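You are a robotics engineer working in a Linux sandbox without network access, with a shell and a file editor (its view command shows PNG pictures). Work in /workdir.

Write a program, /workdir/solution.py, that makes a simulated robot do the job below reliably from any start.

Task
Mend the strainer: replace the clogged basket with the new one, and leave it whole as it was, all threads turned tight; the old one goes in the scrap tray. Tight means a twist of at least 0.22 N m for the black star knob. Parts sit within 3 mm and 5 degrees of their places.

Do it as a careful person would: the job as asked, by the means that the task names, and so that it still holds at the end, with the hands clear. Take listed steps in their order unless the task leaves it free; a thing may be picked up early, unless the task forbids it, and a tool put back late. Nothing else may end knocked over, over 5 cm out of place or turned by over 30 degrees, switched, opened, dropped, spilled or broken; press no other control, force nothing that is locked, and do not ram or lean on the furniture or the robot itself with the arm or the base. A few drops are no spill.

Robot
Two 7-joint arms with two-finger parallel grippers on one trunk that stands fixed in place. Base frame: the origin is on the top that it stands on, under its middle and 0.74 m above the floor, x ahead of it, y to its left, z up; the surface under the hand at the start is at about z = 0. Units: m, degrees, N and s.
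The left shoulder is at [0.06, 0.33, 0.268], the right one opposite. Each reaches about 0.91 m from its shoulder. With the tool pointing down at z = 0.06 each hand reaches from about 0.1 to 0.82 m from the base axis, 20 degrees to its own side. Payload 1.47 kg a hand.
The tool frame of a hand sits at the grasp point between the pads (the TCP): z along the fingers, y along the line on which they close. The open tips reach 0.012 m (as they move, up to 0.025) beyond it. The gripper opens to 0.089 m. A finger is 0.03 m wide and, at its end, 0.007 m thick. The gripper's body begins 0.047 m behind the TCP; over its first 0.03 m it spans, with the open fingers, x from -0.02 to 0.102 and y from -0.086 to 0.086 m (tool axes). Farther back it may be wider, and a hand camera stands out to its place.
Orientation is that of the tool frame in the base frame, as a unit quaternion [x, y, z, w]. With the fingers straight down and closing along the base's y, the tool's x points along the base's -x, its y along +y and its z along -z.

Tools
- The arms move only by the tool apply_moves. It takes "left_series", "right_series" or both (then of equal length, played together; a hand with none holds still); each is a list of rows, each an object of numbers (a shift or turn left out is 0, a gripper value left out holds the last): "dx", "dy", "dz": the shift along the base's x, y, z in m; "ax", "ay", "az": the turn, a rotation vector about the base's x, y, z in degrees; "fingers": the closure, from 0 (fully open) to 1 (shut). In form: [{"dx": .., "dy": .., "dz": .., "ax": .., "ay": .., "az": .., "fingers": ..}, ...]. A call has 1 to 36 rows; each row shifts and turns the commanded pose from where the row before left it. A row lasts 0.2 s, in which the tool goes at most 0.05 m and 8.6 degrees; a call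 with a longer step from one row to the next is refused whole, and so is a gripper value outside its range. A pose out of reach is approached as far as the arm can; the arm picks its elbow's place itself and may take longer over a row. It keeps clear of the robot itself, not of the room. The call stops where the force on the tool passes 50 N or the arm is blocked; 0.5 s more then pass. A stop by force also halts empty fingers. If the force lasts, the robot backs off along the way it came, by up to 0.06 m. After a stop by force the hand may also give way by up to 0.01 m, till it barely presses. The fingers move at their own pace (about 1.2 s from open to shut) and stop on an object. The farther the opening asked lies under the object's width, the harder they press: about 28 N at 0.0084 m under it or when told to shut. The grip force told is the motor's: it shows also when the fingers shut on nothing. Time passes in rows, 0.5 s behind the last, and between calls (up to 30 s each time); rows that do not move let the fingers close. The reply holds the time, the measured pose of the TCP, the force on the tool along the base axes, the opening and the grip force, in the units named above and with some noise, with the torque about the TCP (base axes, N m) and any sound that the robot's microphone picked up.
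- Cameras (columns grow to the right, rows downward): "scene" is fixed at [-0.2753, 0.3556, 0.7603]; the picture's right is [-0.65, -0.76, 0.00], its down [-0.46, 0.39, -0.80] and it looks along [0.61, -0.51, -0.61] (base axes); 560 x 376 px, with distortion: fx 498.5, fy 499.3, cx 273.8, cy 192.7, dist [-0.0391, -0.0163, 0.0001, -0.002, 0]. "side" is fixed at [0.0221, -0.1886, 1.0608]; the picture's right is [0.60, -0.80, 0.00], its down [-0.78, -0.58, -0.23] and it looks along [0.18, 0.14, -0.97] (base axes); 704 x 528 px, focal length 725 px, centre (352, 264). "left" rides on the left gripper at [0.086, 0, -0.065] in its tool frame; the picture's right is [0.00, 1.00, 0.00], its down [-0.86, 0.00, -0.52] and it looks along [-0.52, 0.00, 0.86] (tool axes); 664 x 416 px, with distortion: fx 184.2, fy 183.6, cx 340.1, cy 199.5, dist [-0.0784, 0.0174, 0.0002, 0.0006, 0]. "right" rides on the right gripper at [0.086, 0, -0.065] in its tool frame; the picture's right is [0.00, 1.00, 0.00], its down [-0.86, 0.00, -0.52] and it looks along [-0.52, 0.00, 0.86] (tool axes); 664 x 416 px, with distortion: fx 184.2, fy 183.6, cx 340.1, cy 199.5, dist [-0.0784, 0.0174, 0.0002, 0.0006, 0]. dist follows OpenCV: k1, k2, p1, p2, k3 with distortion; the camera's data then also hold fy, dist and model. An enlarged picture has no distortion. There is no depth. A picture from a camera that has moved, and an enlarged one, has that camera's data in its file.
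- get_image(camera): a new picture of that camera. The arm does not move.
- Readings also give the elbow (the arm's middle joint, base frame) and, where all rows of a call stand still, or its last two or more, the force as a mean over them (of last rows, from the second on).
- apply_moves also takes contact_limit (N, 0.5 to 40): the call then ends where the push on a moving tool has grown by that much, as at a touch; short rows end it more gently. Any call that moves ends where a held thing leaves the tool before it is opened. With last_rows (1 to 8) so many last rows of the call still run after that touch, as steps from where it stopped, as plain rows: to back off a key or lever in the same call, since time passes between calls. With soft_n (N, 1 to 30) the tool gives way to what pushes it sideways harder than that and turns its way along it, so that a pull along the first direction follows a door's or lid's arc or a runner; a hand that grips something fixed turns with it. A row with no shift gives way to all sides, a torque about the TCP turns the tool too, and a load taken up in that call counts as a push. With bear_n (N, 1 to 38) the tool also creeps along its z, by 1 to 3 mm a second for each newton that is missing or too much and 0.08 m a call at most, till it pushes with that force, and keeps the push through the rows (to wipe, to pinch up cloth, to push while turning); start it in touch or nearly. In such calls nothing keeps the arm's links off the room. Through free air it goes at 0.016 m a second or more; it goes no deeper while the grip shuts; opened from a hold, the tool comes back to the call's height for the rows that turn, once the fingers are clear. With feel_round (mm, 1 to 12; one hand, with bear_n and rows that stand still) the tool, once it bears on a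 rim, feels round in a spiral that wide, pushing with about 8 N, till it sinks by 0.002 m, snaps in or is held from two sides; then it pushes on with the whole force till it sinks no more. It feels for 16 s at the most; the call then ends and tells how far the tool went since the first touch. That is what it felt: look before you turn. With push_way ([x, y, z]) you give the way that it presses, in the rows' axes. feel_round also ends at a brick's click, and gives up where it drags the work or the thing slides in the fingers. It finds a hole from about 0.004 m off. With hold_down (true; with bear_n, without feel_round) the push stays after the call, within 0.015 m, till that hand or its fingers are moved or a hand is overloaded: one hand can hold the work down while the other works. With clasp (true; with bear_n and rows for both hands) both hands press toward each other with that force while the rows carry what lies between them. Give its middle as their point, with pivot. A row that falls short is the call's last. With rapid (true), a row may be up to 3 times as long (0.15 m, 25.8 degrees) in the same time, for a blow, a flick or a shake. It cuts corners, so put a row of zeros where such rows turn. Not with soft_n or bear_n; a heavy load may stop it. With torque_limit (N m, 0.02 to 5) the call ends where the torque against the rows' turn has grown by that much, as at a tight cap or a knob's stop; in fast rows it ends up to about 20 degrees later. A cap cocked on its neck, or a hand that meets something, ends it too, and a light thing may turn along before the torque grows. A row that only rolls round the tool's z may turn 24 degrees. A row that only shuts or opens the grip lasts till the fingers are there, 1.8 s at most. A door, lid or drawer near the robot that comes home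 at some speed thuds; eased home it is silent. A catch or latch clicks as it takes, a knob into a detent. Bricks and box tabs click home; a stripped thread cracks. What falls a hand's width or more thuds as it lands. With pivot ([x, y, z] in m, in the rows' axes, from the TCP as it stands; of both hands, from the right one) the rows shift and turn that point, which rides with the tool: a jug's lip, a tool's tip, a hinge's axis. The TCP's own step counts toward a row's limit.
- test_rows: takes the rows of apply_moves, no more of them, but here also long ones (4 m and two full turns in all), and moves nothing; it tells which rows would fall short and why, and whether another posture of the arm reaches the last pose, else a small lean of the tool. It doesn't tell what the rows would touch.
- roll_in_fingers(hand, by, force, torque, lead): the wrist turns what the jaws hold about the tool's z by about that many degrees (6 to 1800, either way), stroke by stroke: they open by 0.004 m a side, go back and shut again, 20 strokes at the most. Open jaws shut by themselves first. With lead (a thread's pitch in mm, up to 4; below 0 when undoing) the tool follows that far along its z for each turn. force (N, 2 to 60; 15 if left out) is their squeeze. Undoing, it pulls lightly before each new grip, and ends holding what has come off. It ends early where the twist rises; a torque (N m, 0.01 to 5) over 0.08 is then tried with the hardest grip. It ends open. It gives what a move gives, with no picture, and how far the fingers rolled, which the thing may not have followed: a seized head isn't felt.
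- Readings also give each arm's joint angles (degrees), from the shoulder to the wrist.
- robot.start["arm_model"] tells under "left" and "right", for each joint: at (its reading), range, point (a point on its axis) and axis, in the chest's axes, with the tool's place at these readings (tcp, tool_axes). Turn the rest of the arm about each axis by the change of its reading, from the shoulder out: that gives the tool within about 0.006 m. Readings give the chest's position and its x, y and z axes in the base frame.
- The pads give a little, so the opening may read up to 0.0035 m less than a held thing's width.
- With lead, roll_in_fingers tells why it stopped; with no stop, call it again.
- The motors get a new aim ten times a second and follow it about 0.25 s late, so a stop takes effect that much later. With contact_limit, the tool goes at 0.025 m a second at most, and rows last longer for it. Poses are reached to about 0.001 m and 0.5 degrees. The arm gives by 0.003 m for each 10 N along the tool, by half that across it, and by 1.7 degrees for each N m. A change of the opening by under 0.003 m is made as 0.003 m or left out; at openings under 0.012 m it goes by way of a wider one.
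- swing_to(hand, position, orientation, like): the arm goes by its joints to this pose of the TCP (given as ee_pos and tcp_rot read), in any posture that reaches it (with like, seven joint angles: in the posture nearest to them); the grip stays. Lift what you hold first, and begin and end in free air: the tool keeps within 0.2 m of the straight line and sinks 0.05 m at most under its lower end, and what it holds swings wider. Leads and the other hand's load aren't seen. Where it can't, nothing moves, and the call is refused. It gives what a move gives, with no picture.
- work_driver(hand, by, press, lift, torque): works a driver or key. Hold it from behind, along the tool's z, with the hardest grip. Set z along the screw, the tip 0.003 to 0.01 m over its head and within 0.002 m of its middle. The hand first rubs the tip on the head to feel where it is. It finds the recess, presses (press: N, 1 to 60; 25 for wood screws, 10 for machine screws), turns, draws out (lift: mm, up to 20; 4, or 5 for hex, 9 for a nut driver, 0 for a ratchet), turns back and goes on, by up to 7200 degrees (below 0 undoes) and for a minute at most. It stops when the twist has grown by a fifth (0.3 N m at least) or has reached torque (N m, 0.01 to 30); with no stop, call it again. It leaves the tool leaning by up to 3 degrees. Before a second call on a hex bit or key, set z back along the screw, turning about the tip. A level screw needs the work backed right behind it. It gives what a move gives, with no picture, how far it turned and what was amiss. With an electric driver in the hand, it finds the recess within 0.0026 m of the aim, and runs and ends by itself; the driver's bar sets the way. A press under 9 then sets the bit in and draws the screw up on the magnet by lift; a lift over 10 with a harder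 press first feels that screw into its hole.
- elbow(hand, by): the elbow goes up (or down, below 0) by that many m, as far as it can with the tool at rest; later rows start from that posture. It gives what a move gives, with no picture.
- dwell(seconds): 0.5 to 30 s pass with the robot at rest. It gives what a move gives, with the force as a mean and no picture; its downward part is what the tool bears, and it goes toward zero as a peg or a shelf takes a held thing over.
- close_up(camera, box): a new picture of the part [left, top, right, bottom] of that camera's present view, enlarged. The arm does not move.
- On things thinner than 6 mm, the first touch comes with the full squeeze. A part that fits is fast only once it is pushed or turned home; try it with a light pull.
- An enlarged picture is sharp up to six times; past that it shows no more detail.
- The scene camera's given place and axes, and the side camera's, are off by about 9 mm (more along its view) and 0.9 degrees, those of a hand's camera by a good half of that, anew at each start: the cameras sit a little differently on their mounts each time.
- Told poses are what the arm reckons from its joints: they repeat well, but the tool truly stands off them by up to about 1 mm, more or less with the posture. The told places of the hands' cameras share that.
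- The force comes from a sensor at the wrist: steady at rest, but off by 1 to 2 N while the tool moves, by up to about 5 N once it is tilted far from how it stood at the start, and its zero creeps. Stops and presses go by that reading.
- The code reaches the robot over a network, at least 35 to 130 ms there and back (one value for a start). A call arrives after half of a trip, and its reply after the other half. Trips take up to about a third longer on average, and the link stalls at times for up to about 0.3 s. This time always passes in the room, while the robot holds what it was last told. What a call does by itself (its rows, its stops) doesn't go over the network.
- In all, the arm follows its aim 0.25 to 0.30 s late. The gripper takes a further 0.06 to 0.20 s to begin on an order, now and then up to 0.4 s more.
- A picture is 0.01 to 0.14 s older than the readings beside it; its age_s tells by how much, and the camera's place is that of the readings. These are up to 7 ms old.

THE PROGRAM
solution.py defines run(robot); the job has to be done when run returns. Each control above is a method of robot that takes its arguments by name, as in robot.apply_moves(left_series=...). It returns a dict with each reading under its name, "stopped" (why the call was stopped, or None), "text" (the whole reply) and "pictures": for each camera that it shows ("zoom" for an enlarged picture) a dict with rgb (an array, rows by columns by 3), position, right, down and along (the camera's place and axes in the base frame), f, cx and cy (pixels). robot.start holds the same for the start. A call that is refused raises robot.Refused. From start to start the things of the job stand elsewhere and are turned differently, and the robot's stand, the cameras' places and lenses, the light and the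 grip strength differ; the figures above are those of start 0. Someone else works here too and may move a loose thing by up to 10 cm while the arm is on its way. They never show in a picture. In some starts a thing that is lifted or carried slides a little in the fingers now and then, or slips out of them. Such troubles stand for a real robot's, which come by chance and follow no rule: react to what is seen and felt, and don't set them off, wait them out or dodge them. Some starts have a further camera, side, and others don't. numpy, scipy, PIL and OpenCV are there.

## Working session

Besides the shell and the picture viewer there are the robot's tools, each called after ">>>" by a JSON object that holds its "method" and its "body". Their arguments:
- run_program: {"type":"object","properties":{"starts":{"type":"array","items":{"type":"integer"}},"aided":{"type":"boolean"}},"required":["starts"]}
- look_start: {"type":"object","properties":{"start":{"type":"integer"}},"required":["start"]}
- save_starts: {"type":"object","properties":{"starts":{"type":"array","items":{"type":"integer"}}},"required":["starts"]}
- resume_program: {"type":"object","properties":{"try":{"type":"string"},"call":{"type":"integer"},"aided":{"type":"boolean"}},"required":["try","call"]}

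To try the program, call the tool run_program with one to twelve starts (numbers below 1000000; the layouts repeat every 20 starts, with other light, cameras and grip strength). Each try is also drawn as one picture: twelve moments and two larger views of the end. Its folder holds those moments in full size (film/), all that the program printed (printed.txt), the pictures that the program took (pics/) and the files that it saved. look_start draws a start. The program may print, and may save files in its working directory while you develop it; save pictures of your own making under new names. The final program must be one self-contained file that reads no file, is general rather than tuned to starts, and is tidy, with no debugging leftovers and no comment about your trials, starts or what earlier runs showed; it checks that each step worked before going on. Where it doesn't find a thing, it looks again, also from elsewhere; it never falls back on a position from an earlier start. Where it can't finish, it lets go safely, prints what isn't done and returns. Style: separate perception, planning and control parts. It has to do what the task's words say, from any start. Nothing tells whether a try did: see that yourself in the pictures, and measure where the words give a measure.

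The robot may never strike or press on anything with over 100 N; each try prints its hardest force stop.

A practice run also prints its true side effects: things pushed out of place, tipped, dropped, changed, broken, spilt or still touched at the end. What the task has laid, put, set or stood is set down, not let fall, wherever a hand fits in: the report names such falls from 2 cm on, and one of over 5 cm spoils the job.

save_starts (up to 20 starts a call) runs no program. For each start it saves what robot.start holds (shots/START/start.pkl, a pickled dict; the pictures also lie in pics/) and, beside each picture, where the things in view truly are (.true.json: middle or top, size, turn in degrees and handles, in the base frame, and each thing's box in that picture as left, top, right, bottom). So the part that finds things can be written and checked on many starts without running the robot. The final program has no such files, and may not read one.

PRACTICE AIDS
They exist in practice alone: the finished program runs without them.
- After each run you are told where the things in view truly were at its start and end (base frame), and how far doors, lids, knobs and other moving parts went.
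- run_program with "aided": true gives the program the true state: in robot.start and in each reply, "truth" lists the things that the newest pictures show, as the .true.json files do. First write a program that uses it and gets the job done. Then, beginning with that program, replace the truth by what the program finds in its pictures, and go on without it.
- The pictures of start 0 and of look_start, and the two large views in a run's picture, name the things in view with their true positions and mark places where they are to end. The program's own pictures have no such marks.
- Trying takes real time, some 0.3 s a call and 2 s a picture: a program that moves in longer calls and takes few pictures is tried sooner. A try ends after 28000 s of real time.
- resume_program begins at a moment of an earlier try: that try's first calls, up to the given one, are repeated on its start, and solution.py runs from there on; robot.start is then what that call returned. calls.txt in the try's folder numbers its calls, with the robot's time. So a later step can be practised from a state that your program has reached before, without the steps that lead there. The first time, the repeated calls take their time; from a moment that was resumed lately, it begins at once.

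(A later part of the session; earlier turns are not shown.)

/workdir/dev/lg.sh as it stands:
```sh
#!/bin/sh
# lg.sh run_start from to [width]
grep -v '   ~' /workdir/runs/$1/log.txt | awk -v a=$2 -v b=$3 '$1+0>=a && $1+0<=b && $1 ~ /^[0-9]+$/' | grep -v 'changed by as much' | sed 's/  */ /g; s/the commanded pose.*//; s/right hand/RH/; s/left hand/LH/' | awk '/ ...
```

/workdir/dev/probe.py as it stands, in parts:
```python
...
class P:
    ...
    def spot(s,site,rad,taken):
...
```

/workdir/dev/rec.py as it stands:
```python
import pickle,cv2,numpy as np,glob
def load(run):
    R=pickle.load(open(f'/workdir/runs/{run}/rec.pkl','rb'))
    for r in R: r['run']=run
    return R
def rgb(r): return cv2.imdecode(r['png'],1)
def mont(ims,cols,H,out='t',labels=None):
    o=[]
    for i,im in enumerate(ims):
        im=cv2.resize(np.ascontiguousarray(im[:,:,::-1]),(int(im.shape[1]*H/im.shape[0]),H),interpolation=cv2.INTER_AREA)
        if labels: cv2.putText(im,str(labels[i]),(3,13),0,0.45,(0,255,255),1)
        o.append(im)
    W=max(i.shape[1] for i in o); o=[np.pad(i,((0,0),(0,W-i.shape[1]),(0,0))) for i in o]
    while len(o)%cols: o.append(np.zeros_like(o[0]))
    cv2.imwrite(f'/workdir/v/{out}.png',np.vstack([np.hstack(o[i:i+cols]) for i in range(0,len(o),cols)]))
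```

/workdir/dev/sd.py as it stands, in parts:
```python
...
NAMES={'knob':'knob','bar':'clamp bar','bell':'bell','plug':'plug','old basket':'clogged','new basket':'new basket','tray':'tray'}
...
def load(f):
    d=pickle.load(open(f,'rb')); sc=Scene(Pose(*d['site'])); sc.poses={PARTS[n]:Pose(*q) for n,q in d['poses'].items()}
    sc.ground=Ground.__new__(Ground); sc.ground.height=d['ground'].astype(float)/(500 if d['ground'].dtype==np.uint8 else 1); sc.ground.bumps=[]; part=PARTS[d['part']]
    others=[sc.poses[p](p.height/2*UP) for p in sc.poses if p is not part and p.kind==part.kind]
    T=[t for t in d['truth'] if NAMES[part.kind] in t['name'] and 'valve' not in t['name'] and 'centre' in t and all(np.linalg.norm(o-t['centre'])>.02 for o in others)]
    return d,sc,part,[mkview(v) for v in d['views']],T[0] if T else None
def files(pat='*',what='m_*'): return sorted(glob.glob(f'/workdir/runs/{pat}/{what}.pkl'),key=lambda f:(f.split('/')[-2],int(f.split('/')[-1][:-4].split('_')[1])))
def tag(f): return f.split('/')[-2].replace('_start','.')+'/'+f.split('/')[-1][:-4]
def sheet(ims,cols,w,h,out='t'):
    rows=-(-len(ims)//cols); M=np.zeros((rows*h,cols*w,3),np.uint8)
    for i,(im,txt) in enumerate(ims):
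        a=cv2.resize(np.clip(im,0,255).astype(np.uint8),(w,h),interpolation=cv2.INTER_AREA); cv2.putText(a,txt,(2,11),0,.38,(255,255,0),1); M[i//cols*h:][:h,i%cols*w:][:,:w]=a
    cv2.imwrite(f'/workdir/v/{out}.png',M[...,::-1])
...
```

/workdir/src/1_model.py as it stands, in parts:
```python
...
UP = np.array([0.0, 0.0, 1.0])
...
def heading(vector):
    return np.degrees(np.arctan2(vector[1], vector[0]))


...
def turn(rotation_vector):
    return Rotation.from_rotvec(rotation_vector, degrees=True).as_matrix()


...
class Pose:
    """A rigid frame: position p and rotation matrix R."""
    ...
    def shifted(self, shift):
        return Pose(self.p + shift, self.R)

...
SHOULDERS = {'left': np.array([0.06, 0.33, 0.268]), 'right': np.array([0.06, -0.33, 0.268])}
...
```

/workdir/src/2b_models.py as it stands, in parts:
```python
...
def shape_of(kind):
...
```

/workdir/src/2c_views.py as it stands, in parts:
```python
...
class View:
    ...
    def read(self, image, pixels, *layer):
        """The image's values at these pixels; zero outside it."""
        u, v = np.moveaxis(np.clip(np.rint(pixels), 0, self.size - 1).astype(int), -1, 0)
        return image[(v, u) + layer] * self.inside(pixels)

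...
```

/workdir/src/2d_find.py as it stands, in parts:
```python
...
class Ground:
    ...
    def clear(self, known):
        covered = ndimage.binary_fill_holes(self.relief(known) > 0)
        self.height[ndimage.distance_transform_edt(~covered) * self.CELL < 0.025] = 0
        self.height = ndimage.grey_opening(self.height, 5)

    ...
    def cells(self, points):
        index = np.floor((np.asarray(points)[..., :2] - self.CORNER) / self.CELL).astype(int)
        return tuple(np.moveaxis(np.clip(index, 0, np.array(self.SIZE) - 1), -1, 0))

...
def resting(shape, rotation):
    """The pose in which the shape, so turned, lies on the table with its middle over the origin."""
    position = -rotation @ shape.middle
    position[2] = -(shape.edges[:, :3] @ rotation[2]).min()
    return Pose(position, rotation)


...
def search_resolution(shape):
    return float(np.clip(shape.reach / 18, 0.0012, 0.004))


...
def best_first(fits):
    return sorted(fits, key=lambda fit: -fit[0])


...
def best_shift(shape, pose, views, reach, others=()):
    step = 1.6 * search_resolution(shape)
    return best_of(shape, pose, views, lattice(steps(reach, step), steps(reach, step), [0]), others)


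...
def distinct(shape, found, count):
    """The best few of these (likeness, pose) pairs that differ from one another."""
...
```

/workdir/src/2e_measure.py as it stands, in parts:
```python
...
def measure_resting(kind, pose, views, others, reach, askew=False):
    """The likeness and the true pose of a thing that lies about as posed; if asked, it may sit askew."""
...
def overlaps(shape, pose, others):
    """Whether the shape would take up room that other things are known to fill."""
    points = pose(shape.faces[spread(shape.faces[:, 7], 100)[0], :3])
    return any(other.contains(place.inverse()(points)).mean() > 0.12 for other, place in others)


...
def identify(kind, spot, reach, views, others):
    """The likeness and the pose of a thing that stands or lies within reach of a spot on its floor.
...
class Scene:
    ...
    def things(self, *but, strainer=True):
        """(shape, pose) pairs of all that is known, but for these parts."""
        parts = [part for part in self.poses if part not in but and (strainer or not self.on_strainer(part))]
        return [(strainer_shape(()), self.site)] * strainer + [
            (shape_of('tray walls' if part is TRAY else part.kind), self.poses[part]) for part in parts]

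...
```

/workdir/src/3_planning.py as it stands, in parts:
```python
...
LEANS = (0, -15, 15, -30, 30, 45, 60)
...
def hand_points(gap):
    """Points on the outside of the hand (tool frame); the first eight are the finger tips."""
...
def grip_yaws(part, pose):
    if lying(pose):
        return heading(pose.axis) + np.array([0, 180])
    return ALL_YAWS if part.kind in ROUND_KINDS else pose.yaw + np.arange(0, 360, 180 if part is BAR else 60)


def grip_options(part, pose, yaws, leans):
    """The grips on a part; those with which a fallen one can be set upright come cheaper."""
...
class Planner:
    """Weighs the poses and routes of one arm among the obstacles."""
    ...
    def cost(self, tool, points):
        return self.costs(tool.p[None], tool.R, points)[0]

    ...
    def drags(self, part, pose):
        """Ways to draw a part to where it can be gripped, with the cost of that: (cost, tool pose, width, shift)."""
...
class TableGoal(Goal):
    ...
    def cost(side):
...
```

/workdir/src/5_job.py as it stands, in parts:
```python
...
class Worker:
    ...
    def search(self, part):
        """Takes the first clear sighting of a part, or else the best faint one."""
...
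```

```bash
cd /workdir; dev/lg.sh 026_start541 0 2000 120 | grep -v ' ~ \| cand \| felt \| gap \| rest \| held \|stroke\|let_go\|set_down' | awk '{ if ($3=="at") { if ($0 ~ /cost [3-9]|cost 1[0-9]|NONE/) print } else print }' | cut -c1-130 | head -120
```

```text
 4 7.1 main left
 5 17.5 calibrate
 23 38.2 calib 0.65 [ 0.259 -0.1499 0. ] yaw 90 tilt 0 [-1.1 0.9 3.8] err [-1. 0.1 0. ] ttilt 0
 23 38.2 take_off first knob
 23 38.2 unscrew first knob
 113 211.0 take_off second knob
 113 211.0 unscrew second knob
 187 349.6 take_off clamp bar
 187 349.6 fetch clamp bar TableGoal
 187 349.6 grips left 0.0s [(0.0, -90, 0), (0.3, 90, 0)]
 192 357.1 grips left 0.0s [(0.0, -90, 0), (0.3, 90, 0)]
 215 384.6 take_off bell cover
 215 384.6 fetch bell cover TableGoal
 215 384.6 grips left 0.0s [(0.0, -45, 0), (0.1, -135, 0), (0.2, 45, 0)]
 220 391.6 grips left 0.0s [(0.0, -45, 0), (0.1, -135, 0), (0.2, 45, 0)]
 243 423.3 take_off magnet plug
 243 423.3 fetch magnet plug TableGoal
 243 423.3 grips left 0.0s [(0.0, -45, 0), (0.1, -135, 0), (0.2, 45, 0)]
 248 429.4 grips left 0.0s [(0.0, -45, 0), (0.1, -135, 0), (0.2, 45, 0)]
 259 446.8 at left [0.2403 0.1096 0.0708] yaw -45 lean 1 cost 3.6 j 12 8 32 e -0
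 264 450.9 at left [0.241 0.1091 0.0705] yaw -45 lean 1 cost 3.6 j 12 8 32 e -0
 271 458.6 scrap clogged basket
 271 458.6 fetch clogged basket TrayGoal
 271 458.6 grips left 0.2s [(2.9, -45, 0), (3.0, -135, 0), (3.1, 45, 0)]
 275 464.6 grips left 0.2s [(2.9, -45, 0), (3.0, -135, 0), (3.1, 45, 0)]
 282 476.9 at left [ 0.2586 -0.1495 0.094 ] yaw -45 lean 0 NONE j 22 -11 46 e -0
 286 486.4 at left [ 0.3402 -0.0095 0.0884] yaw -180 lean -0 cost 3.5 j 21 -4 39 e -0
 291 490.2 at left [ 0.3408 -0.0108 0.0889] yaw 180 lean 0 cost 3.5 j 21 -4 40 e -0
 298 497.7 fetch clogged basket TrayGoal
 298 497.7 grips right 0.4s [(2.2, 180, 0), (2.9, 180, -15), (4.3, 165, 0)]
 298 497.7 go_home
 305 513.4 calibrate
 323 531.4 calib 0.62 [ 0.2607 -0.1498 0. ] yaw 90 tilt 0 [ 0.8 -0.6 1.1] err [ -60.3 -299.8 152. ] ttilt 0
 327 538.0 grips right 0.3s [(1.2, 180, 0), (1.8, 180, -15), (3.5, 165, 0)]
 353 583.4 put_on new basket
 353 583.4 fetch new basket SeatGoal
 353 583.4 grips right 0.1s [(4.4, -90, 30), (5.1, -75, 30), (6.7, -60, 30)]
 357 592.4 at right [ 0.1504 -0.1925 0.1197] yaw -90 lean 30 cost 4.4 j 60 23 80 e -8
 358 592.4 grips right 0.1s [(4.3, -90, 30), (5.0, -75, 30), (6.6, -60, 30)]
 362 596.2 at right [ 0.1509 -0.192 0.1193] yaw -90 lean 30 cost 4.3 j 60 23 80 e -8
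 365 602.4 at right [ 0.1507 -0.1904 0.0646] yaw -90 lean 30 NONE j 71 28 67 e -6
 368 605.4 at right [ 0.1188 -0.1831 0.0896] yaw -90 lean 30 cost 3.1 j 66 30 77 e -8
 373 609.2 at right [ 0.1181 -0.1824 0.0901] yaw -90 lean 30 cost 3.1 j 66 30 77 e -8
 380 616.7 fetch new basket SeatGoal
 380 616.7 grips right 0.1s [(6.9, -90, 30), (9.9, -75, 30), (10.3, -135, 30)]
 384 620.5 at right [ 0.1186 -0.1835 0.1196] yaw -90 lean 30 cost 6.9 j 60 26 83 e -8
 385 620.5 grips right 0.1s [(6.9, -90, 30), (9.8, -75, 30), (10.3, -135, 30)]
 389 624.3 at right [ 0.1186 -0.1844 0.1193] yaw -90 lean 30 cost 6.9 j 60 26 83 e -8
 392 630.5 at right [ 0.1189 -0.1844 0.0645] yaw -90 lean 30 NONE j 72 32 70 e -7
 392 630.5 go_home
 401 649.4 at right [ 0.2627 -0.3139 0.0894] yaw 135 lean 30 cost 3.5 j -56 -6 62 e -3
 406 653.2 at right [ 0.2627 -0.3154 0.0906] yaw 135 lean 30 cost 3.5 j -56 -7 62 e -3
 413 660.9 fetch new basket SeatGoal
 413 660.9 grips right 0.1s [(8.6, 135, 30), (8.9, 135, 45), (9.3, 135, 60)]
 417 664.6 at right [ 0.2621 -0.3137 0.1192] yaw 135 lean 30 cost 8.6 j -52 -8 69 e -3
 418 664.6 grips right 0.1s [(8.6, 135, 30), (8.9, 135, 45), (9.3, 135, 60)]
 422 668.5 at right [ 0.2623 -0.3138 0.1192] yaw 135 lean 30 cost 8.6 j -52 -8 69 e -4
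 425 674.8 at right [ 0.2628 -0.3143 0.0629] yaw 135 lean 30 NONE j -62 -5 56 e -2
 429 679.8 at right [ 0.379 -0.3364 0.0877] yaw 105 lean 30 cost 4.7 j -77 20 53 e -0
 434 683.7 at right [ 0.3801 -0.3357 0.0877] yaw 105 lean 30 cost 4.7 j -78 20 53 e -0
 440 690.4 fetch new basket SeatGoal
 440 690.4 grips right 0.1s [(10.8, 105, 0), (10.9, 105, 15), (11.0, 105, 30)]
 444 694.8 at right [ 0.3791 -0.3295 0.1157] yaw 105 lean -0 cost 10.8 j -35 -18 45 e -1
 445 694.8 grips right 0.1s [(10.8, 105, 0), (10.9, 105, 15), (11.0, 105, 30)]
 449 698.7 at right [ 0.3793 -0.3296 0.1164] yaw 105 lean -0 cost 10.8 j -35 -18 45 e -1
 452 704.5 at right [ 0.377 -0.3293 0.0649] yaw 105 lean 0 NONE j -39 -15 32 e -0
 457 716.7 at right [ 0.3384 -0.0102 0.09 ] yaw 180 lean 0 cost 3.5 j -11 2 38 e -0
 462 720.5 at right [ 0.3378 -0.0107 0.0912] yaw 180 lean 0 cost 3.5 j -11 1 39 e -0
 469 728.3 fetch new basket SeatGoal
 469 728.3 grips left 0.1s [(1.8, 180, 0), (4.1, 165, 0), (5.1, -165, 0)]
 469 728.3 go_home
 481 752.0 !! Lost the new basket was not where it should be
 483 754.9 search new basket
 486 759.6 new [[0.351, -0.079], [-0.143, 0.297], [0.162, 0.487]] truth [([0.367, -0.07, 0.036], 0)]
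 496 774.8 identify new basket 2s 0.51 [ 0.3659 -0.0695 -0.0001] yaw 2 tilt 0 err [-1.1 0.5 -0.1] ttilt 0
 501 781.6 hollow 0.108 facing 0.98
 501 781.6 fetch new basket SeatGoal
 501 781.6 grips left 0.1s [(9.3, 165, 0), (10.4, 180, 0), (11.4, 150, 0)]
 504 788.3 at left [ 0.366 -0.0698 0.2327] yaw 165 lean -0 cost 9.3 j 13 -2 65 e 0
 505 788.3 grips left 0.1s [(9.3, 165, 0), (10.4, 180, 0), (11.4, 150, 0)]
 509 792.2 at left [ 0.3667 -0.0691 0.2326] yaw 165 lean -0 cost 9.3 j 13 -2 65 e 0
 529 829.3 put_on magnet plug
 529 829.3 fetch magnet plug SeatGoal
 529 829.3 grips left 0.1s [(0.8, -45, 0), (2.7, -60, 0), (2.8, -30, 0)]
 534 836.9 grips left 0.1s [(0.8, -45, 0), (2.7, -60, 0), (2.8, -30, 0)]
 557 866.7 put_on bell cover
 557 866.7 fetch bell cover SeatGoal
 557 866.7 grips left 0.1s [(0.5, -75, 0), (2.1, -45, 0), (2.5, -60, 0)]
 562 872.5 grips left 0.1s [(0.5, -75, 0), (2.1, -45, 0), (2.5, -60, 0)]
 584 905.2 put_on clamp bar
 584 905.2 fetch clamp bar SeatGoal
 584 905.2 grips left 0.0s [(0.5, -75, 0), (2.7, 105, 0), (3.5, -75, -15)]
 589 912.9 grips left 0.0s [(0.5, -75, 0), (2.7, 105, 0), (3.5, -75, -15)]
 612 941.4 put_on first knob
 612 941.4 fetch first knob StudGoal
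 612 941.4 grips left 0.0s [(1.4, 87, 0), (3.3, -153, 0), (3.4, 27, 0)]
 617 949.6 grips left 0.0s [(1.4, 87, 0), (3.3, -153, 0), (3.4, 27, 0)]
 634 972.2 run_down first knob
 672 1066.3 . apply_moves stopped in row 2 (LH): the torque grew by the amount asked; 
 676 1069.6 put_on second knob
 676 1069.6 fetch second knob StudGoal
 676 1069.6 grips left 0.0s [(0.3, -16, 0), (3.5, -16, -15), (4.1, -16, -30)]
 680 1075.5 grips left 0.0s [(0.3, -17, 0), (3.5, -17, -15), (4.1, -17, -30)]
 695 1095.0 run_down second knob
 724 1177.7 . apply_moves stopped in row 2 (LH): the torque grew by the amount asked; 
 730 1182.8 make_tight first knob
 757 1213.2 make_tight second knob
 780 1238.7 withdraw
 784 1243.3 go_home
 789 1250.6 END
```

```bash
cd /workdir; cat dev/sd.py; cat dev/eng.py 2>/dev/null | head -20; cat dev/dropper2.py; ls dev
```

```text
import sys,glob,time,pickle,os
exec(''.join(open(f).read() for f in sorted(glob.glob('/workdir/src/[123]*.py'))),globals())
np.set_printoptions(precision=3,suppress=True,linewidth=200)
PARTS={p.name:p for p in (*KNOBS,BAR,BELL,PLUG,OLD_BASKET,NEW_BASKET,TRAY)}
NAMES={'knob':'knob','bar':'clamp bar','bell':'bell','plug':'plug','old basket':'clogged','new basket':'new basket','tray':'tray'}
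def mkview(d):
    L=Lens(); L.mount=Pose(*d['mount']); L.table_colour=d['table']; return View(d['pic'],L,Pose(*d['tool']),d['gap'])
def load(f):
    d=pickle.load(open(f,'rb')); sc=Scene(Pose(*d['site'])); sc.poses={PARTS[n]:Pose(*q) for n,q in d['poses'].items()}
    sc.ground=Ground.__new__(Ground); sc.ground.height=d['ground'].astype(float)/(500 if d['ground'].dtype==np.uint8 else 1); sc.ground.bumps=[]; part=PARTS[d['part']]
    others=[sc.poses[p](p.height/2*UP) for p in sc.poses if p is not part and p.kind==part.kind]
    T=[t for t in d['truth'] if NAMES[part.kind] in t['name'] and 'valve' not in t['name'] and 'centre' in t and all(np.linalg.norm(o-t['centre'])>.02 for o in others)]
    return d,sc,part,[mkview(v) for v in d['views']],T[0] if T else None
def files(pat='*',what='m_*'): return sorted(glob.glob(f'/workdir/runs/{pat}/{what}.pkl'),key=lambda f:(f.split('/')[-2],int(f.split('/')[-1][:-4].split('_')[1])))
def tag(f): return f.split('/')[-2].replace('_start','.')+'/'+f.split('/')[-1][:-4]
def sheet(ims,cols,w,h,out='t'):
    rows=-(-len(ims)//cols); M=np.zeros((rows*h,cols*w,3),np.uint8)
    for i,(im,txt) in enumerate(ims):
        a=cv2.resize(np.clip(im,0,255).astype(np.uint8),(w,h),interpolation=cv2.INTER_AREA); cv2.putText(a,txt,(2,11),0,.38,(255,255,0),1); M[i//cols*h:][:h,i%cols*w:][:,:w]=a
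    cv2.imwrite(f'/workdir/v/{out}.png',M[...,::-1])
import json
from PIL import Image
def raw(run,n):
    f=sorted(g for g in glob.glob(f'/workdir/runs/{run}/pics/*_*t.png'))
    L={'left':Lens(),'right':Lens()}; V=[]
    for g in f[:n]:
        j=json.load(open(g[:-3]+'json')); j['rgb']=np.array(Image.open(g).convert('RGB'))
        cam=Pose(j['position'],np.column_stack([j['right'],j['down'],j['along']]))
        tool=cam@Pose([.086,0,-.065],Rotation.from_matrix(np.array([[0,1,0],[-.857,0,-.515],[-.515,0,.857]]).T).as_matrix()).inverse()
        V.append(View(j,L['left' if 'left' in g else 'right'],tool,.089))
    return V
import sys,glob,time; sys.path.insert(0,'/workdir/dev')
exec(''.join(open(f).read() for f in sorted(glob.glob('/workdir/src/[12]*.py'))),globals())
from rec import *
np.set_printoptions(precision=4,suppress=True,linewidth=200)
def view(r,lens):
    return View(dict(r['pic'],rgb=rgb(r)),lens,Pose(r['pos'],Rotation.from_quat(r['quat']).as_matrix()),r['gap'])
def overlay(v,shape,pose,others=(),n=400,im=None,k=1):
    if im is None: im=cv2.resize(v.rgb.astype(np.uint8),None,fx=k,fy=k,interpolation=cv2.INTER_CUBIC)
    p,_=edge_samples(shape,pose,v,others,n)
    for u in v.project(pose(p)): cv2.circle(im,tuple(int(round(c)) for c in (u+0.5)*k-0.5),0 if k<2 else 1,(0,255,0),-1)
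    return im
def tr(r,name,near=None):
    L=[t for t in r['truth'] if name in t['name'] and 'centre' in t]
    return min(L,key=lambda t:0 if near is None else np.linalg.norm(np.array(t['centre'])-near)) if L else None
RUNS=sorted(g.split('/')[-1] for g in glob.glob('/workdir/runs/012_*'))
def grid(*axes): return np.array(list(product(*axes)),float)
def calib(S,V,site,lens,spans=(.003,.002,.001,.001),free=(.003,.003,1e-6,1e-6,1e-6,1.)):
    a=np.arange(-.016,.0161,.002); sh=grid(a,a,a); A=[];b=[]
    for v in V:
        c=v.coarse(site.p+UP*.1,.001); sc=likeness(S,site,c,sh,count=160); b.append(sh[sc.argmax()]); A.append(np.c_[np.eye(3)[:,:2],-v.camera.R])
# dev: takes the strainer apart, then lets parts fall to try the recovery
class _Stand(TableGoal):
    def reached(self): return standing(self.scene.poses[self.part]) and not self.scene.on_strainer(self.part)
_T0 = _time.time()
def _run(robot):
    w = Worker(robot); rng = np.random.default_rng(int(robot.start['left_ee_pos'][0] * 1e5) + int(robot.start['pictures']['left']['rgb'].sum()))
    w.survey()
    parts = [*KNOBS, BAR, BELL, PLUG]
    for p in parts: w.take_off(p)
    order = [NEW_BASKET, BELL, NEW_BASKET, NEW_BASKET, BELL, NEW_BASKET]; gone = set()
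    k = int(rng.integers(6))
    for p in order[k:] + order[:k]:
        if p in gone or _S['t'] > 1300 or _time.time() - _T0 > 2400: continue
        g = _Stand(w.scene, p, [w.main])
        def drop():
            if not w.arm.load: w.fetch(p, g)
            _S['want'] = None
            a = w.arm; goal = w.scene.site.p; start = a.tool
            share = rng.uniform(.1, .8); spot = start.p + share * (goal - start.p)
            lift, flight = w.planner().routes(start, Pose([spot[0], spot[1], start.p[2] + rng.uniform(.06, .15)], start.R), loaded_points(p, a.held))[0]
            a.follow([lift, flight]); d = unit((goal - start.p) * (1 - UP)) * .02
            a.load = None; a.play([dict(fingers_row(a.gap + .012), dz=.005, dx=d[0] / 4, dy=d[1] / 4)] + [dict(dz=.005, dx=d[0] / 2, dy=d[1] / 2)] * 2); a.load = p
            _log('DROP', p.name, a.tool.p); w.note_loss(p); w.back_off(); return True
        try:
            w.keep_trying(drop); t0 = _S['t']; w.keep_trying(w.advance, p, g); _log('RECOVERED', p.name, round(_S['t'] - t0))
        except Trouble as e:
            _log('GAVE UP', p.name, e); gone.add(p); w.missing.clear()
            if w.arm.load: w.arm.release(.089)
dims.json
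dims.py
dropper.py
dropper2.py
e1.py
e2.py
e3.py
e4.py
e5.py
e6.py
e7.py
e8.py
e9.py
eng.py
ev.sh
hooks.py
k1.py
kin.py
lg.sh
m.py
mounts.pkl
probe.py
rec.py
sd.py
sub.py
surv.py
t1.py
t2.py
t3.py
t4.py
t5.py
t6.py
t7.py
t7r.py
t8.py
tq.py
xlib.py
```

```bash
cd /workdir; cat > /tmp/a.py <<'E'
exec(open('/workdir/dev/sd.py').read())
ims=[]
for n in (629,672):
    d,sc,part,V,T=load(f'runs/026_start549/m_{n}_id.pkl'); print(T)
    shape=shape_of('plug'); others=sc.things(part); spot=np.array(d['pose'][0]); reach=d['reach']
    t0=time.time()
    coarse=[v.coarse(spot,search_resolution(shape)*.7) for v in V]
    found=[best_shift(shape,resting(shape,turn(y*UP)@turn([0,t,0])).shifted(spot),coarse,reach,others) for t in (20,40,55,90,110,155) for y in range(0,360,30)]
    for p in distinct(shape,found,3):
        s,q=measure_resting('plug',p,V,others,.007,askew=True); print(n,round(s,2),q(.0175*UP),round(q.tilt),round(heading(q.axis)),time.time()-t0)
        if s>.4: best=q
    ims+=[(v.rgb,str(n)) for v in V]
sheet(ims,3,440,276)
sc.poses[part]=best; sc.ground.clear(sc.things())
for side in SHOULDERS:
    P=Planner(sc.ground,sc.things(part),side)
    print(side,[(round(c+P.cost(t,hand_points(.071)),1),round(t.yaw),round(t.lean)) for c,t in grip_options(part,best,grip_yaws(part,best),LEANS)])
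    print([(round(c,1),round(t.yaw),round(t.lean),round(w,3),s) for c,t,w,s in P.drags(part,best)[:3]])
i,j=sc.ground.cells(best.p); print((sc.ground.height[i-16:i+20:2,j-20:j+20:2]*100).astype(int))
E
OMP_NUM_THREADS=1 timeout 300 python3 /tmp/a.py
```

```text
{'name': 'magnet plug', 'centre': [0.419, -0.136, 0.025], 'size': [0.046, 0.046, 0.035], 'yaw': -172.0, 'tilt': 45, 'foot_top_z': [-0.01, 0.059]}
629 0.69 [ 0.418 -0.136  0.023] 43 150 2.0002858638763428
629 0.3 [ 0.422 -0.134  0.025] 39 -149 2.182070255279541
629 0.41 [ 0.421 -0.132  0.025] 53 172 2.367983102798462
{'name': 'magnet plug', 'centre': [0.419, -0.136, 0.025], 'size': [0.046, 0.046, 0.035], 'yaw': -172.0, 'tilt': 45, 'foot_top_z': [-0.01, 0.059]}
672 0.7 [ 0.418 -0.136  0.024] 45 149 2.660356044769287
672 0.43 [ 0.415 -0.134  0.028] 20 -175 2.9344239234924316
672 0.47 [ 0.421 -0.134  0.025] 54 166 3.2086637020111084
left [(np.float64(120.8), 166, 0), (np.float64(14.1), 166, -15), (np.float64(127.9), 166, 15), (np.float64(14.9), 166, -30), (np.float64(140.4), 166, 30), (np.float64(243.8), 166, 45), (np.float64(244.9), 166, 60), (np.float64(132.7), -14, 0), (np.float64(137.1), -14, -15), (np.float64(118.1), -14, 15), (np.float64(142.4), -14, -30), (np.float64(16.7), -14, 30), (np.float64(16.9), -14, 45), (np.float64(120.0), -14, 60)]
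[]
right [(np.float64(120.8), 166, 0), (np.float64(16.0), 166, -15), (np.float64(127.8), 166, 15), (np.float64(16.1), 166, -30), (np.float64(139.6), 166, 30), (np.float64(141.7), 166, 45), (np.float64(143.0), 166, 60), (np.float64(132.7), -14, 0), (np.float64(137.1), -14, -15), (np.float64(120.0), -14, 15), (np.float64(141.6), -14, -30), (np.float64(17.9), -14, 30), (np.float64(17.6), -14, 45), (np.float64(120.3), -14, 60)]
[]
[[ 0  0  0  0  0  0  0  0  0  0  0  0  0  0  0  0  0  0  0  0]
 [ 0  0  0  0  0  0  0  0  0  0  0  0  0  0  0  0  0  0  0  0]
 [ 0  0  0  0  0  0  0  0  0  0  0  0  0  0  0  0  0  0  0  0]
 [ 0  0  0  0  0  0  0  0  0  0  0  0  0  0  0  0  0  0  0  0]
 [ 0  0  0  0  0  0  0  0  0  0  0  0  0  0  0  0  0  0  0  0]
 [ 0  0  0  0  0  0  0  0  0  0  0  0  0  0  0  0  0  0  0  0]
 [ 8  8  7  2  0  0  0  0  0  0  0  0  0  0  0  0  0  0  0  0]
 [11 12 12 14 14 14  0  0  0  0  0  0  0  0  0  0  0  0  0  0]
 [12 14 15 15 15 15  0  0  0  0  0  0  0  0  0  0  0  0  0  0]
 [28 28 28 28 28 28  0  0  0  0  0  0  0  0  0 22 22 22 21 15]
 [28 28 28 28 28 28 28  0  0  0  0  0  0  0 25 25 25 23 22 21]
 [28 28 28 28 28 28 28 28  0  0  0  0  0 28 28 28 26 25 23 22]
 [28 28 28 28 28 28 28 28 28 28 28 28 28 28 28 28 28 26 25 25]
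 [28 28 28 28 28 28 28 28 28 28 28 28 28 28 28 28 28 28 28 28]
 [28 28 28 28 28 28 28 28 28 28 28 28 28 28 28 28 28 28 28 28]
 [28 28 28 28 28 28 28 28 28 28 28 28 28 28 28 28 28 28 28 28]
 [28 28 28 28 28 28 28 28 28 28 28 28 28 28 28 28 28 28 28 28]
 [28 28 28 28 28 28 28 28 28 28 28 28 28 28 28 28 28 28 28 28]]
```

View /workdir/v/t.png

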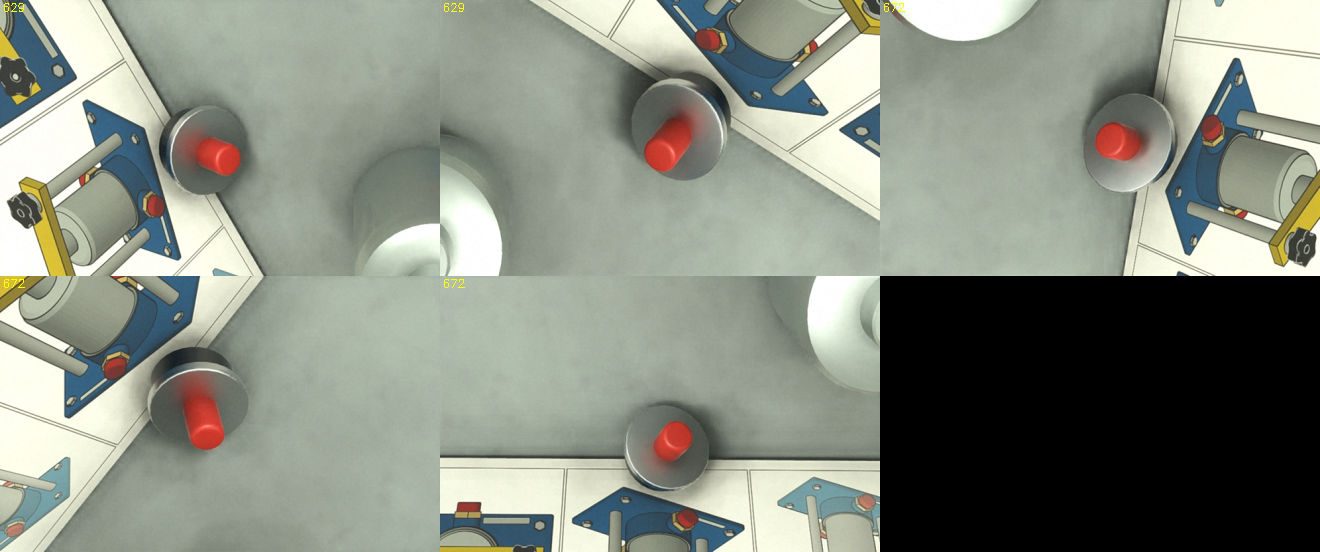

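```bash
cd /workdir; cat > /tmp/b.py <<'E'
exec(open('/workdir/dev/sd.py').read())
seen={}
for f in files('02[0-9]_*','m_*_id')+files('01[7-9]_*','m_*_id'):
    try: d,sc,part,V,T=load(f)
    except Exception as e: continue
    if T is None: continue
    key=(f.split('/')[-2],part.name,tuple(np.round(T['centre'],2)))
    seen.setdefault(key,(part.kind,T['tilt'],T['centre'][2],tag(f)))
from collections import Counter
for grp,cond in (('natural',lambda r:r[:3] not in('023','024','018','019','020')),('dropper',lambda r:r[:3] in('023','024','018','019','020'))):
    C=Counter((v[0],int(round(v[1]/5)*5),round(v[2],2)) for k,v in seen.items() if cond(k[0]))
    print(grp); 
    for kind in NAMES: print('  ',kind,sorted((k[1],k[2],n) for k,n in C.items() if k[0]==kind))
print(len(files('02[0-9]_*','m_*_id')))
E
OMP_NUM_THREADS=1 timeout 500 python3 /tmp/b.py; ls runs | cut -c1-3 | uniq -c | tail -15 | tr '\n' ' '; df -h /workdir | tail -1
```

```text
natural
   knob [(0, 0.01, 3)]
   bar [(0, 0.01, 5)]
   bell [(0, 0.05, 4), (90, 0.04, 2)]
   plug [(0, 0.02, 9), (45, 0.03, 1)]
   old basket [(90, 0.02, 1)]
   new basket [(0, 0.04, 4)]
   tray []
dropper
   knob [(0, 0.01, 7), (0, 0.02, 1), (40, 0.06, 1), (55, 0.01, 4), (90, 0.02, 6), (180, 0.01, 3)]
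   bar [(0, 0.01, 4), (15, 0.03, 1), (90, 0.01, 1), (180, 0.01, 1)]
   bell [(0, 0.05, 7), (0, 0.15, 1), (90, -0.7, 3), (90, 0.04, 11), (130, 0.05, 1)]
   plug [(0, 0.02, 7)]
   old basket []
   new basket [(0, -0.7, 1), (0, 0.04, 15), (70, 0.03, 2), (90, 0.02, 27), (180, 0.04, 6)]
   tray []
664
      2 013       2 014       8 015       1 016      12 017       1 018       1 019       1 020      12 021      12 022      12 023       8 024      12 025      12 026      12 027 /dev/vda        252G  9.3G   72G  12% /
```

```bash
cd /workdir; cat > /tmp/c.py <<'E'
exec(open('/workdir/dev/sd.py').read())
@cache
def props(kind):
    shape=shape_of(kind)
    return [resting(shape, turn(yaw * UP) @ turn([0, tilt, 0]) @ turn(30 * UP*(kind!='bar'))) for tilt in range(15,180 if kind!='bar' else 60,25) for yaw in range(0,360,20)]
def propped(kind,spot,views,others):
    shape=shape_of(kind)
    coarse=[v.coarse(spot,search_resolution(shape)*.7) for v in views]
    found=[best_shift(shape,p.shifted(spot),coarse,shape.reach/2,others) for p in props(kind)]
    found=[f for f in best_first(found)[:30] if not overlaps(shape,f[1],others)]
    fits=[measure_resting(kind,p,views,others,shape.reach/4,askew=True) for p in distinct(shape,found,3)]
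    return max((f for f in fits if not overlaps(shape,f[1],others)),key=lambda f:f[0],default=(0,Pose(spot)))
half=int(sys.argv[1]); out=[]
import re
for f in files('02[0-6]_*','m_*_id')[half::2]:
    try: d,sc,part,V,T=load(f)
    except Exception as e: continue
    n=int(f.split('_')[-2]); line=[l for l in open(os.path.dirname(f)+'/log.txt') if l.split()[0]==str(n) and 'identify' in l]
    s0=float(re.search(r's (\d\.\d\d|-\d\.\d\d)',line[0]).group(1))
    if not .15<s0<.56: continue
    shape=shape_of(part.kind); others=sc.things(part); spot=np.array(d['pose'][0])
    s,p=identify(part.kind,spot,d['reach'],V,others)
    if not .2<s<.52: continue
    c=p(shape.middle); t0=time.time(); s2,q=propped(part.kind,np.array([c[0],c[1],spot[2]]),V,others)
    e=lambda p: np.linalg.norm(p(part.height/2*UP)-T['centre'])*1000 if T else 999
    print(tag(f),part.kind,len(V),f'{s:.2f} t{p.tilt:.0f} e{e(p):.0f} -> {s2:.2f} t{q.tilt:.0f} e{e(q):.0f} true',T and T['tilt'],f'{time.time()-t0:.0f}s',flush=True)
E
(OMP_NUM_THREADS=1 timeout 570 python3 /tmp/c.py 0 > /tmp/c0.txt 2>&1 &  OMP_NUM_THREADS=1 timeout 570 python3 /tmp/c.py 1 > /tmp/c1.txt 2>&1; wait); cat /tmp/c0.txt /tmp/c1.txt | wc -l; cat /tmp/c0.txt /tmp/c1.txt | sort | awk '{for(i=1;i<=NF;i++) if($i=="->"){ if ($(i+1)>0.37) print }}'
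```

```text
154
023.501/m_1060_id knob 2 0.36 t0 e10 -> 0.59 t3 e2 true 0 1s
023.501/m_1151_id knob 2 0.39 t0 e10 -> 0.50 t8 e3 true 0 1s
023.501/m_1273_id knob 2 0.39 t0 e10 -> 0.47 t10 e4 true 0 1s
023.501/m_1337_id knob 2 0.42 t0 e10 -> 0.50 t7 e3 true 0 1s
023.501/m_476_id new basket 2 0.42 t87 e1 -> 0.42 t87 e2 true 90 2s
023.501/m_502_id new basket 2 0.39 t89 e1 -> 0.46 t91 e1 true 90 2s
023.501/m_532_id new basket 3 0.43 t90 e2 -> 0.41 t92 e4 true 90 2s
023.501/m_758_id knob 2 0.34 t0 e10 -> 0.56 t2 e1 true 0 1s
023.502/m_477_id new basket 2 0.50 t90 e0 -> 0.50 t90 e1 true 90 1s
023.502/m_504_id new basket 2 0.49 t90 e1 -> 0.47 t90 e1 true 90 1s
023.502/m_586_id new basket 2 0.42 t0 e1 -> 0.42 t15 e8 true 180 1s
023.504/m_289_id bell 2 0.45 t91 e1 -> 0.47 t91 e2 true 90 2s
023.504/m_311_id bell 2 0.49 t90 e1 -> 0.49 t89 e21 true 90 2s
023.505/m_408_id knob 2 0.51 t53 e773 -> 0.44 t59 e774 true 90 1s
023.505/m_574_id bell 2 0.41 t95 e740 -> 0.40 t86 e745 true 90 2s
023.505/m_831_id new basket 2 0.51 t0 e1 -> 0.56 t15 e9 true 0 1s
023.505/m_866_id new basket 2 0.49 t89 e2 -> 0.49 t91 e2 true 90 2s
023.505/m_911_id new basket 2 0.48 t90 e1 -> 0.49 t90 e1 true 90 1s
023.505/m_958_id new basket 2 0.51 t0 e1 -> 0.46 t15 e7 true 0 1s
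023.506/m_1136_id new basket 3 0.51 t0 e1 -> 0.57 t14 e7 true 0 2s
023.506/m_1168_id plug 2 0.39 t180 e92 -> 0.39 t165 e95 true 0 1s
023.506/m_530_id new basket 2 0.40 t91 e1 -> 0.41 t90 e2 true 90 2s
023.506/m_561_id new basket 3 0.51 t90 e1 -> 0.52 t90 e1 true 90 2s
023.506/m_595_id new basket 2 0.45 t90 e1 -> 0.45 t90 e1 true 90 1s
023.506/m_643_id new basket 2 0.47 t0 e1 -> 0.51 t12 e8 true 180 1s
023.509/m_491_id new basket 2 0.49 t90 e1 -> 0.49 t90 e2 true 90 1s
023.509/m_661_id new basket 2 0.48 t91 e1 -> 0.47 t89 e2 true 91 2s
023.510/m_582_id new basket 2 0.49 t0 e376 -> 0.45 t13 e384 true 91 1s
023.510/m_615_id new basket 2 0.49 t0 e409 -> 0.47 t14 e403 true 91 1s
023.511/m_1115_id knob 2 0.47 t89 e361 -> 0.52 t89 e360 true 90 2s
023.511/m_1453_id knob 2 0.27 t90 e368 -> 0.43 t89 e360 true 90 1s
023.511/m_862_id knob 2 0.45 t89 e360 -> 0.47 t89 e360 true 90 2s
023.513/m_1176_id knob 2 0.46 t90 e1 -> 0.46 t90 e2 true 90 1s
023.513/m_285_id new basket 2 0.46 t90 e1 -> 0.46 t90 e2 true 90 1s
023.513/m_480_id new basket 2 0.48 t0 e1 -> 0.44 t15 e8 true 180 1s
023.513/m_771_id new basket 2 0.33 t89 e10 -> 0.50 t68 e2 true 71 1s
023.513/m_791_id new basket 3 0.29 t89 e9 -> 0.61 t71 e1 true 71 2s
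023.513/m_882_id new basket 3 0.25 t89 e10 -> 0.56 t71 e1 true 71 2s
023.514/m_1029_id new basket 2 0.50 t90 e2 -> 0.50 t90 e2 true 90 2s
023.514/m_713_id bell 2 0.24 t88 e791 -> 0.38 t92 e784 true 90 2s
023.514/m_753_id new basket 2 0.51 t0 e2 -> 0.54 t13 e6 true 0 1s
023.514/m_788_id new basket 2 0.38 t89 e1 -> 0.47 t89 e2 true 90 2s
023.514/m_808_id new basket 3 0.49 t90 e2 -> 0.48 t89 e2 true 90 2s
023.514/m_905_id new basket 2 0.52 t0 e1 -> 0.54 t15 e8 true 0 1s
023.518/m_963_id knob 2 0.33 t89 e524 -> 0.39 t89 e510 true 55 1s
024.500/m_1049_id new basket 3 0.25 t91 e11 -> 0.63 t68 e3 true 69 2s
024.500/m_1223_id new basket 2 0.27 t91 e13 -> 0.63 t70 e1 true 69 1s
024.500/m_1251_id new basket 3 0.24 t89 e11 -> 0.62 t70 e2 true 69 2s
024.500/m_1326_id new basket 2 0.27 t88 e12 -> 0.60 t69 e1 true 69 1s
024.500/m_1379_id new basket 2 0.24 t90 e11 -> 0.42 t66 e1 true 69 1s
024.500/m_375_id new basket 2 0.43 t89 e1 -> 0.46 t90 e1 true 90 2s
024.500/m_477_id bell 2 0.46 t90 e1 -> 0.46 t90 e1 true 90 2s
024.500/m_577_id new basket 2 0.45 t0 e220 -> 0.50 t13 e227 true 69 1s
024.500/m_602_id new basket 3 0.23 t89 e11 -> 0.64 t69 e1 true 69 2s
024.500/m_612_id new basket 2 0.51 t0 e220 -> 0.50 t15 e228 true 69 1s
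024.500/m_637_id new basket 2 0.51 t0 e221 -> 0.47 t16 e228 true 69 1s
024.500/m_861_id new basket 2 0.30 t90 e22 -> 0.72 t69 e2 true 69 2s
024.500/m_891_id new basket 3 0.25 t89 e16 -> 0.69 t69 e2 true 69 2s
024.500/m_926_id new basket 2 0.29 t91 e23 -> 0.65 t68 e2 true 69 2s
024.506/m_365_id new basket 2 0.47 t91 e1 -> 0.47 t91 e3 true 90 2s
024.506/m_469_id new basket 2 0.50 t0 e0 -> 0.54 t14 e8 true 0 1s
024.506/m_548_id bell 2 0.47 t90 e1 -> 0.74 t90 e1 true 90 2s
024.525/m_1016_id bell 2 0.43 t90 e1 -> 0.53 t90 e1 true 90 2s
024.525/m_290_id new basket 2 0.48 t88 e2 -> 0.45 t88 e3 true 90 2s
024.525/m_421_id new basket 2 0.46 t0 e0 -> 0.49 t15 e8 true 0 1s
024.525/m_464_id new basket 2 0.51 t0 e0 -> 0.54 t14 e8 true 0 1s
024.525/m_561_id new basket 2 0.42 t0 e1 -> 0.46 t13 e7 true 180 1s
024.525/m_606_id new basket 2 0.39 t0 e1 -> 0.41 t16 e10 true 180 1s
024.525/m_671_id new basket 2 0.48 t90 e1 -> 0.48 t91 e3 true 90 1s
024.531/m_1007_id new basket 2 0.50 t90 e1 -> 0.50 t90 e1 true 90 2s
024.531/m_530_id new basket 2 0.44 t0 e0 -> 0.47 t12 e7 true 180 1s
024.531/m_560_id new basket 3 0.41 t0 e1 -> 0.42 t15 e8 true 180 2s
024.531/m_580_id new basket 2 0.41 t0 e1 -> 0.38 t15 e9 true 180 1s
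024.531/m_679_id new basket 2 0.41 t0 e1 -> 0.43 t13 e7 true 180 1s
024.531/m_707_id new basket 3 0.42 t0 e1 -> 0.38 t14 e8 true 180 2s
024.531/m_730_id new basket 2 0.42 t0 e1 -> 0.39 t14 e9 true 180 1s
024.537/m_461_id new basket 2 0.48 t0 e262 -> 0.48 t14 e271 true 90 2s
024.537/m_503_id new basket 2 0.48 t90 e1 -> 0.49 t90 e1 true 90 1s
024.537/m_612_id new basket 2 0.50 t0 e1 -> 0.52 t15 e8 true 0 1s
026.549/m_162_id knob 2 0.38 t0 e1 -> 0.40 t2 e3 true 0 1s
```

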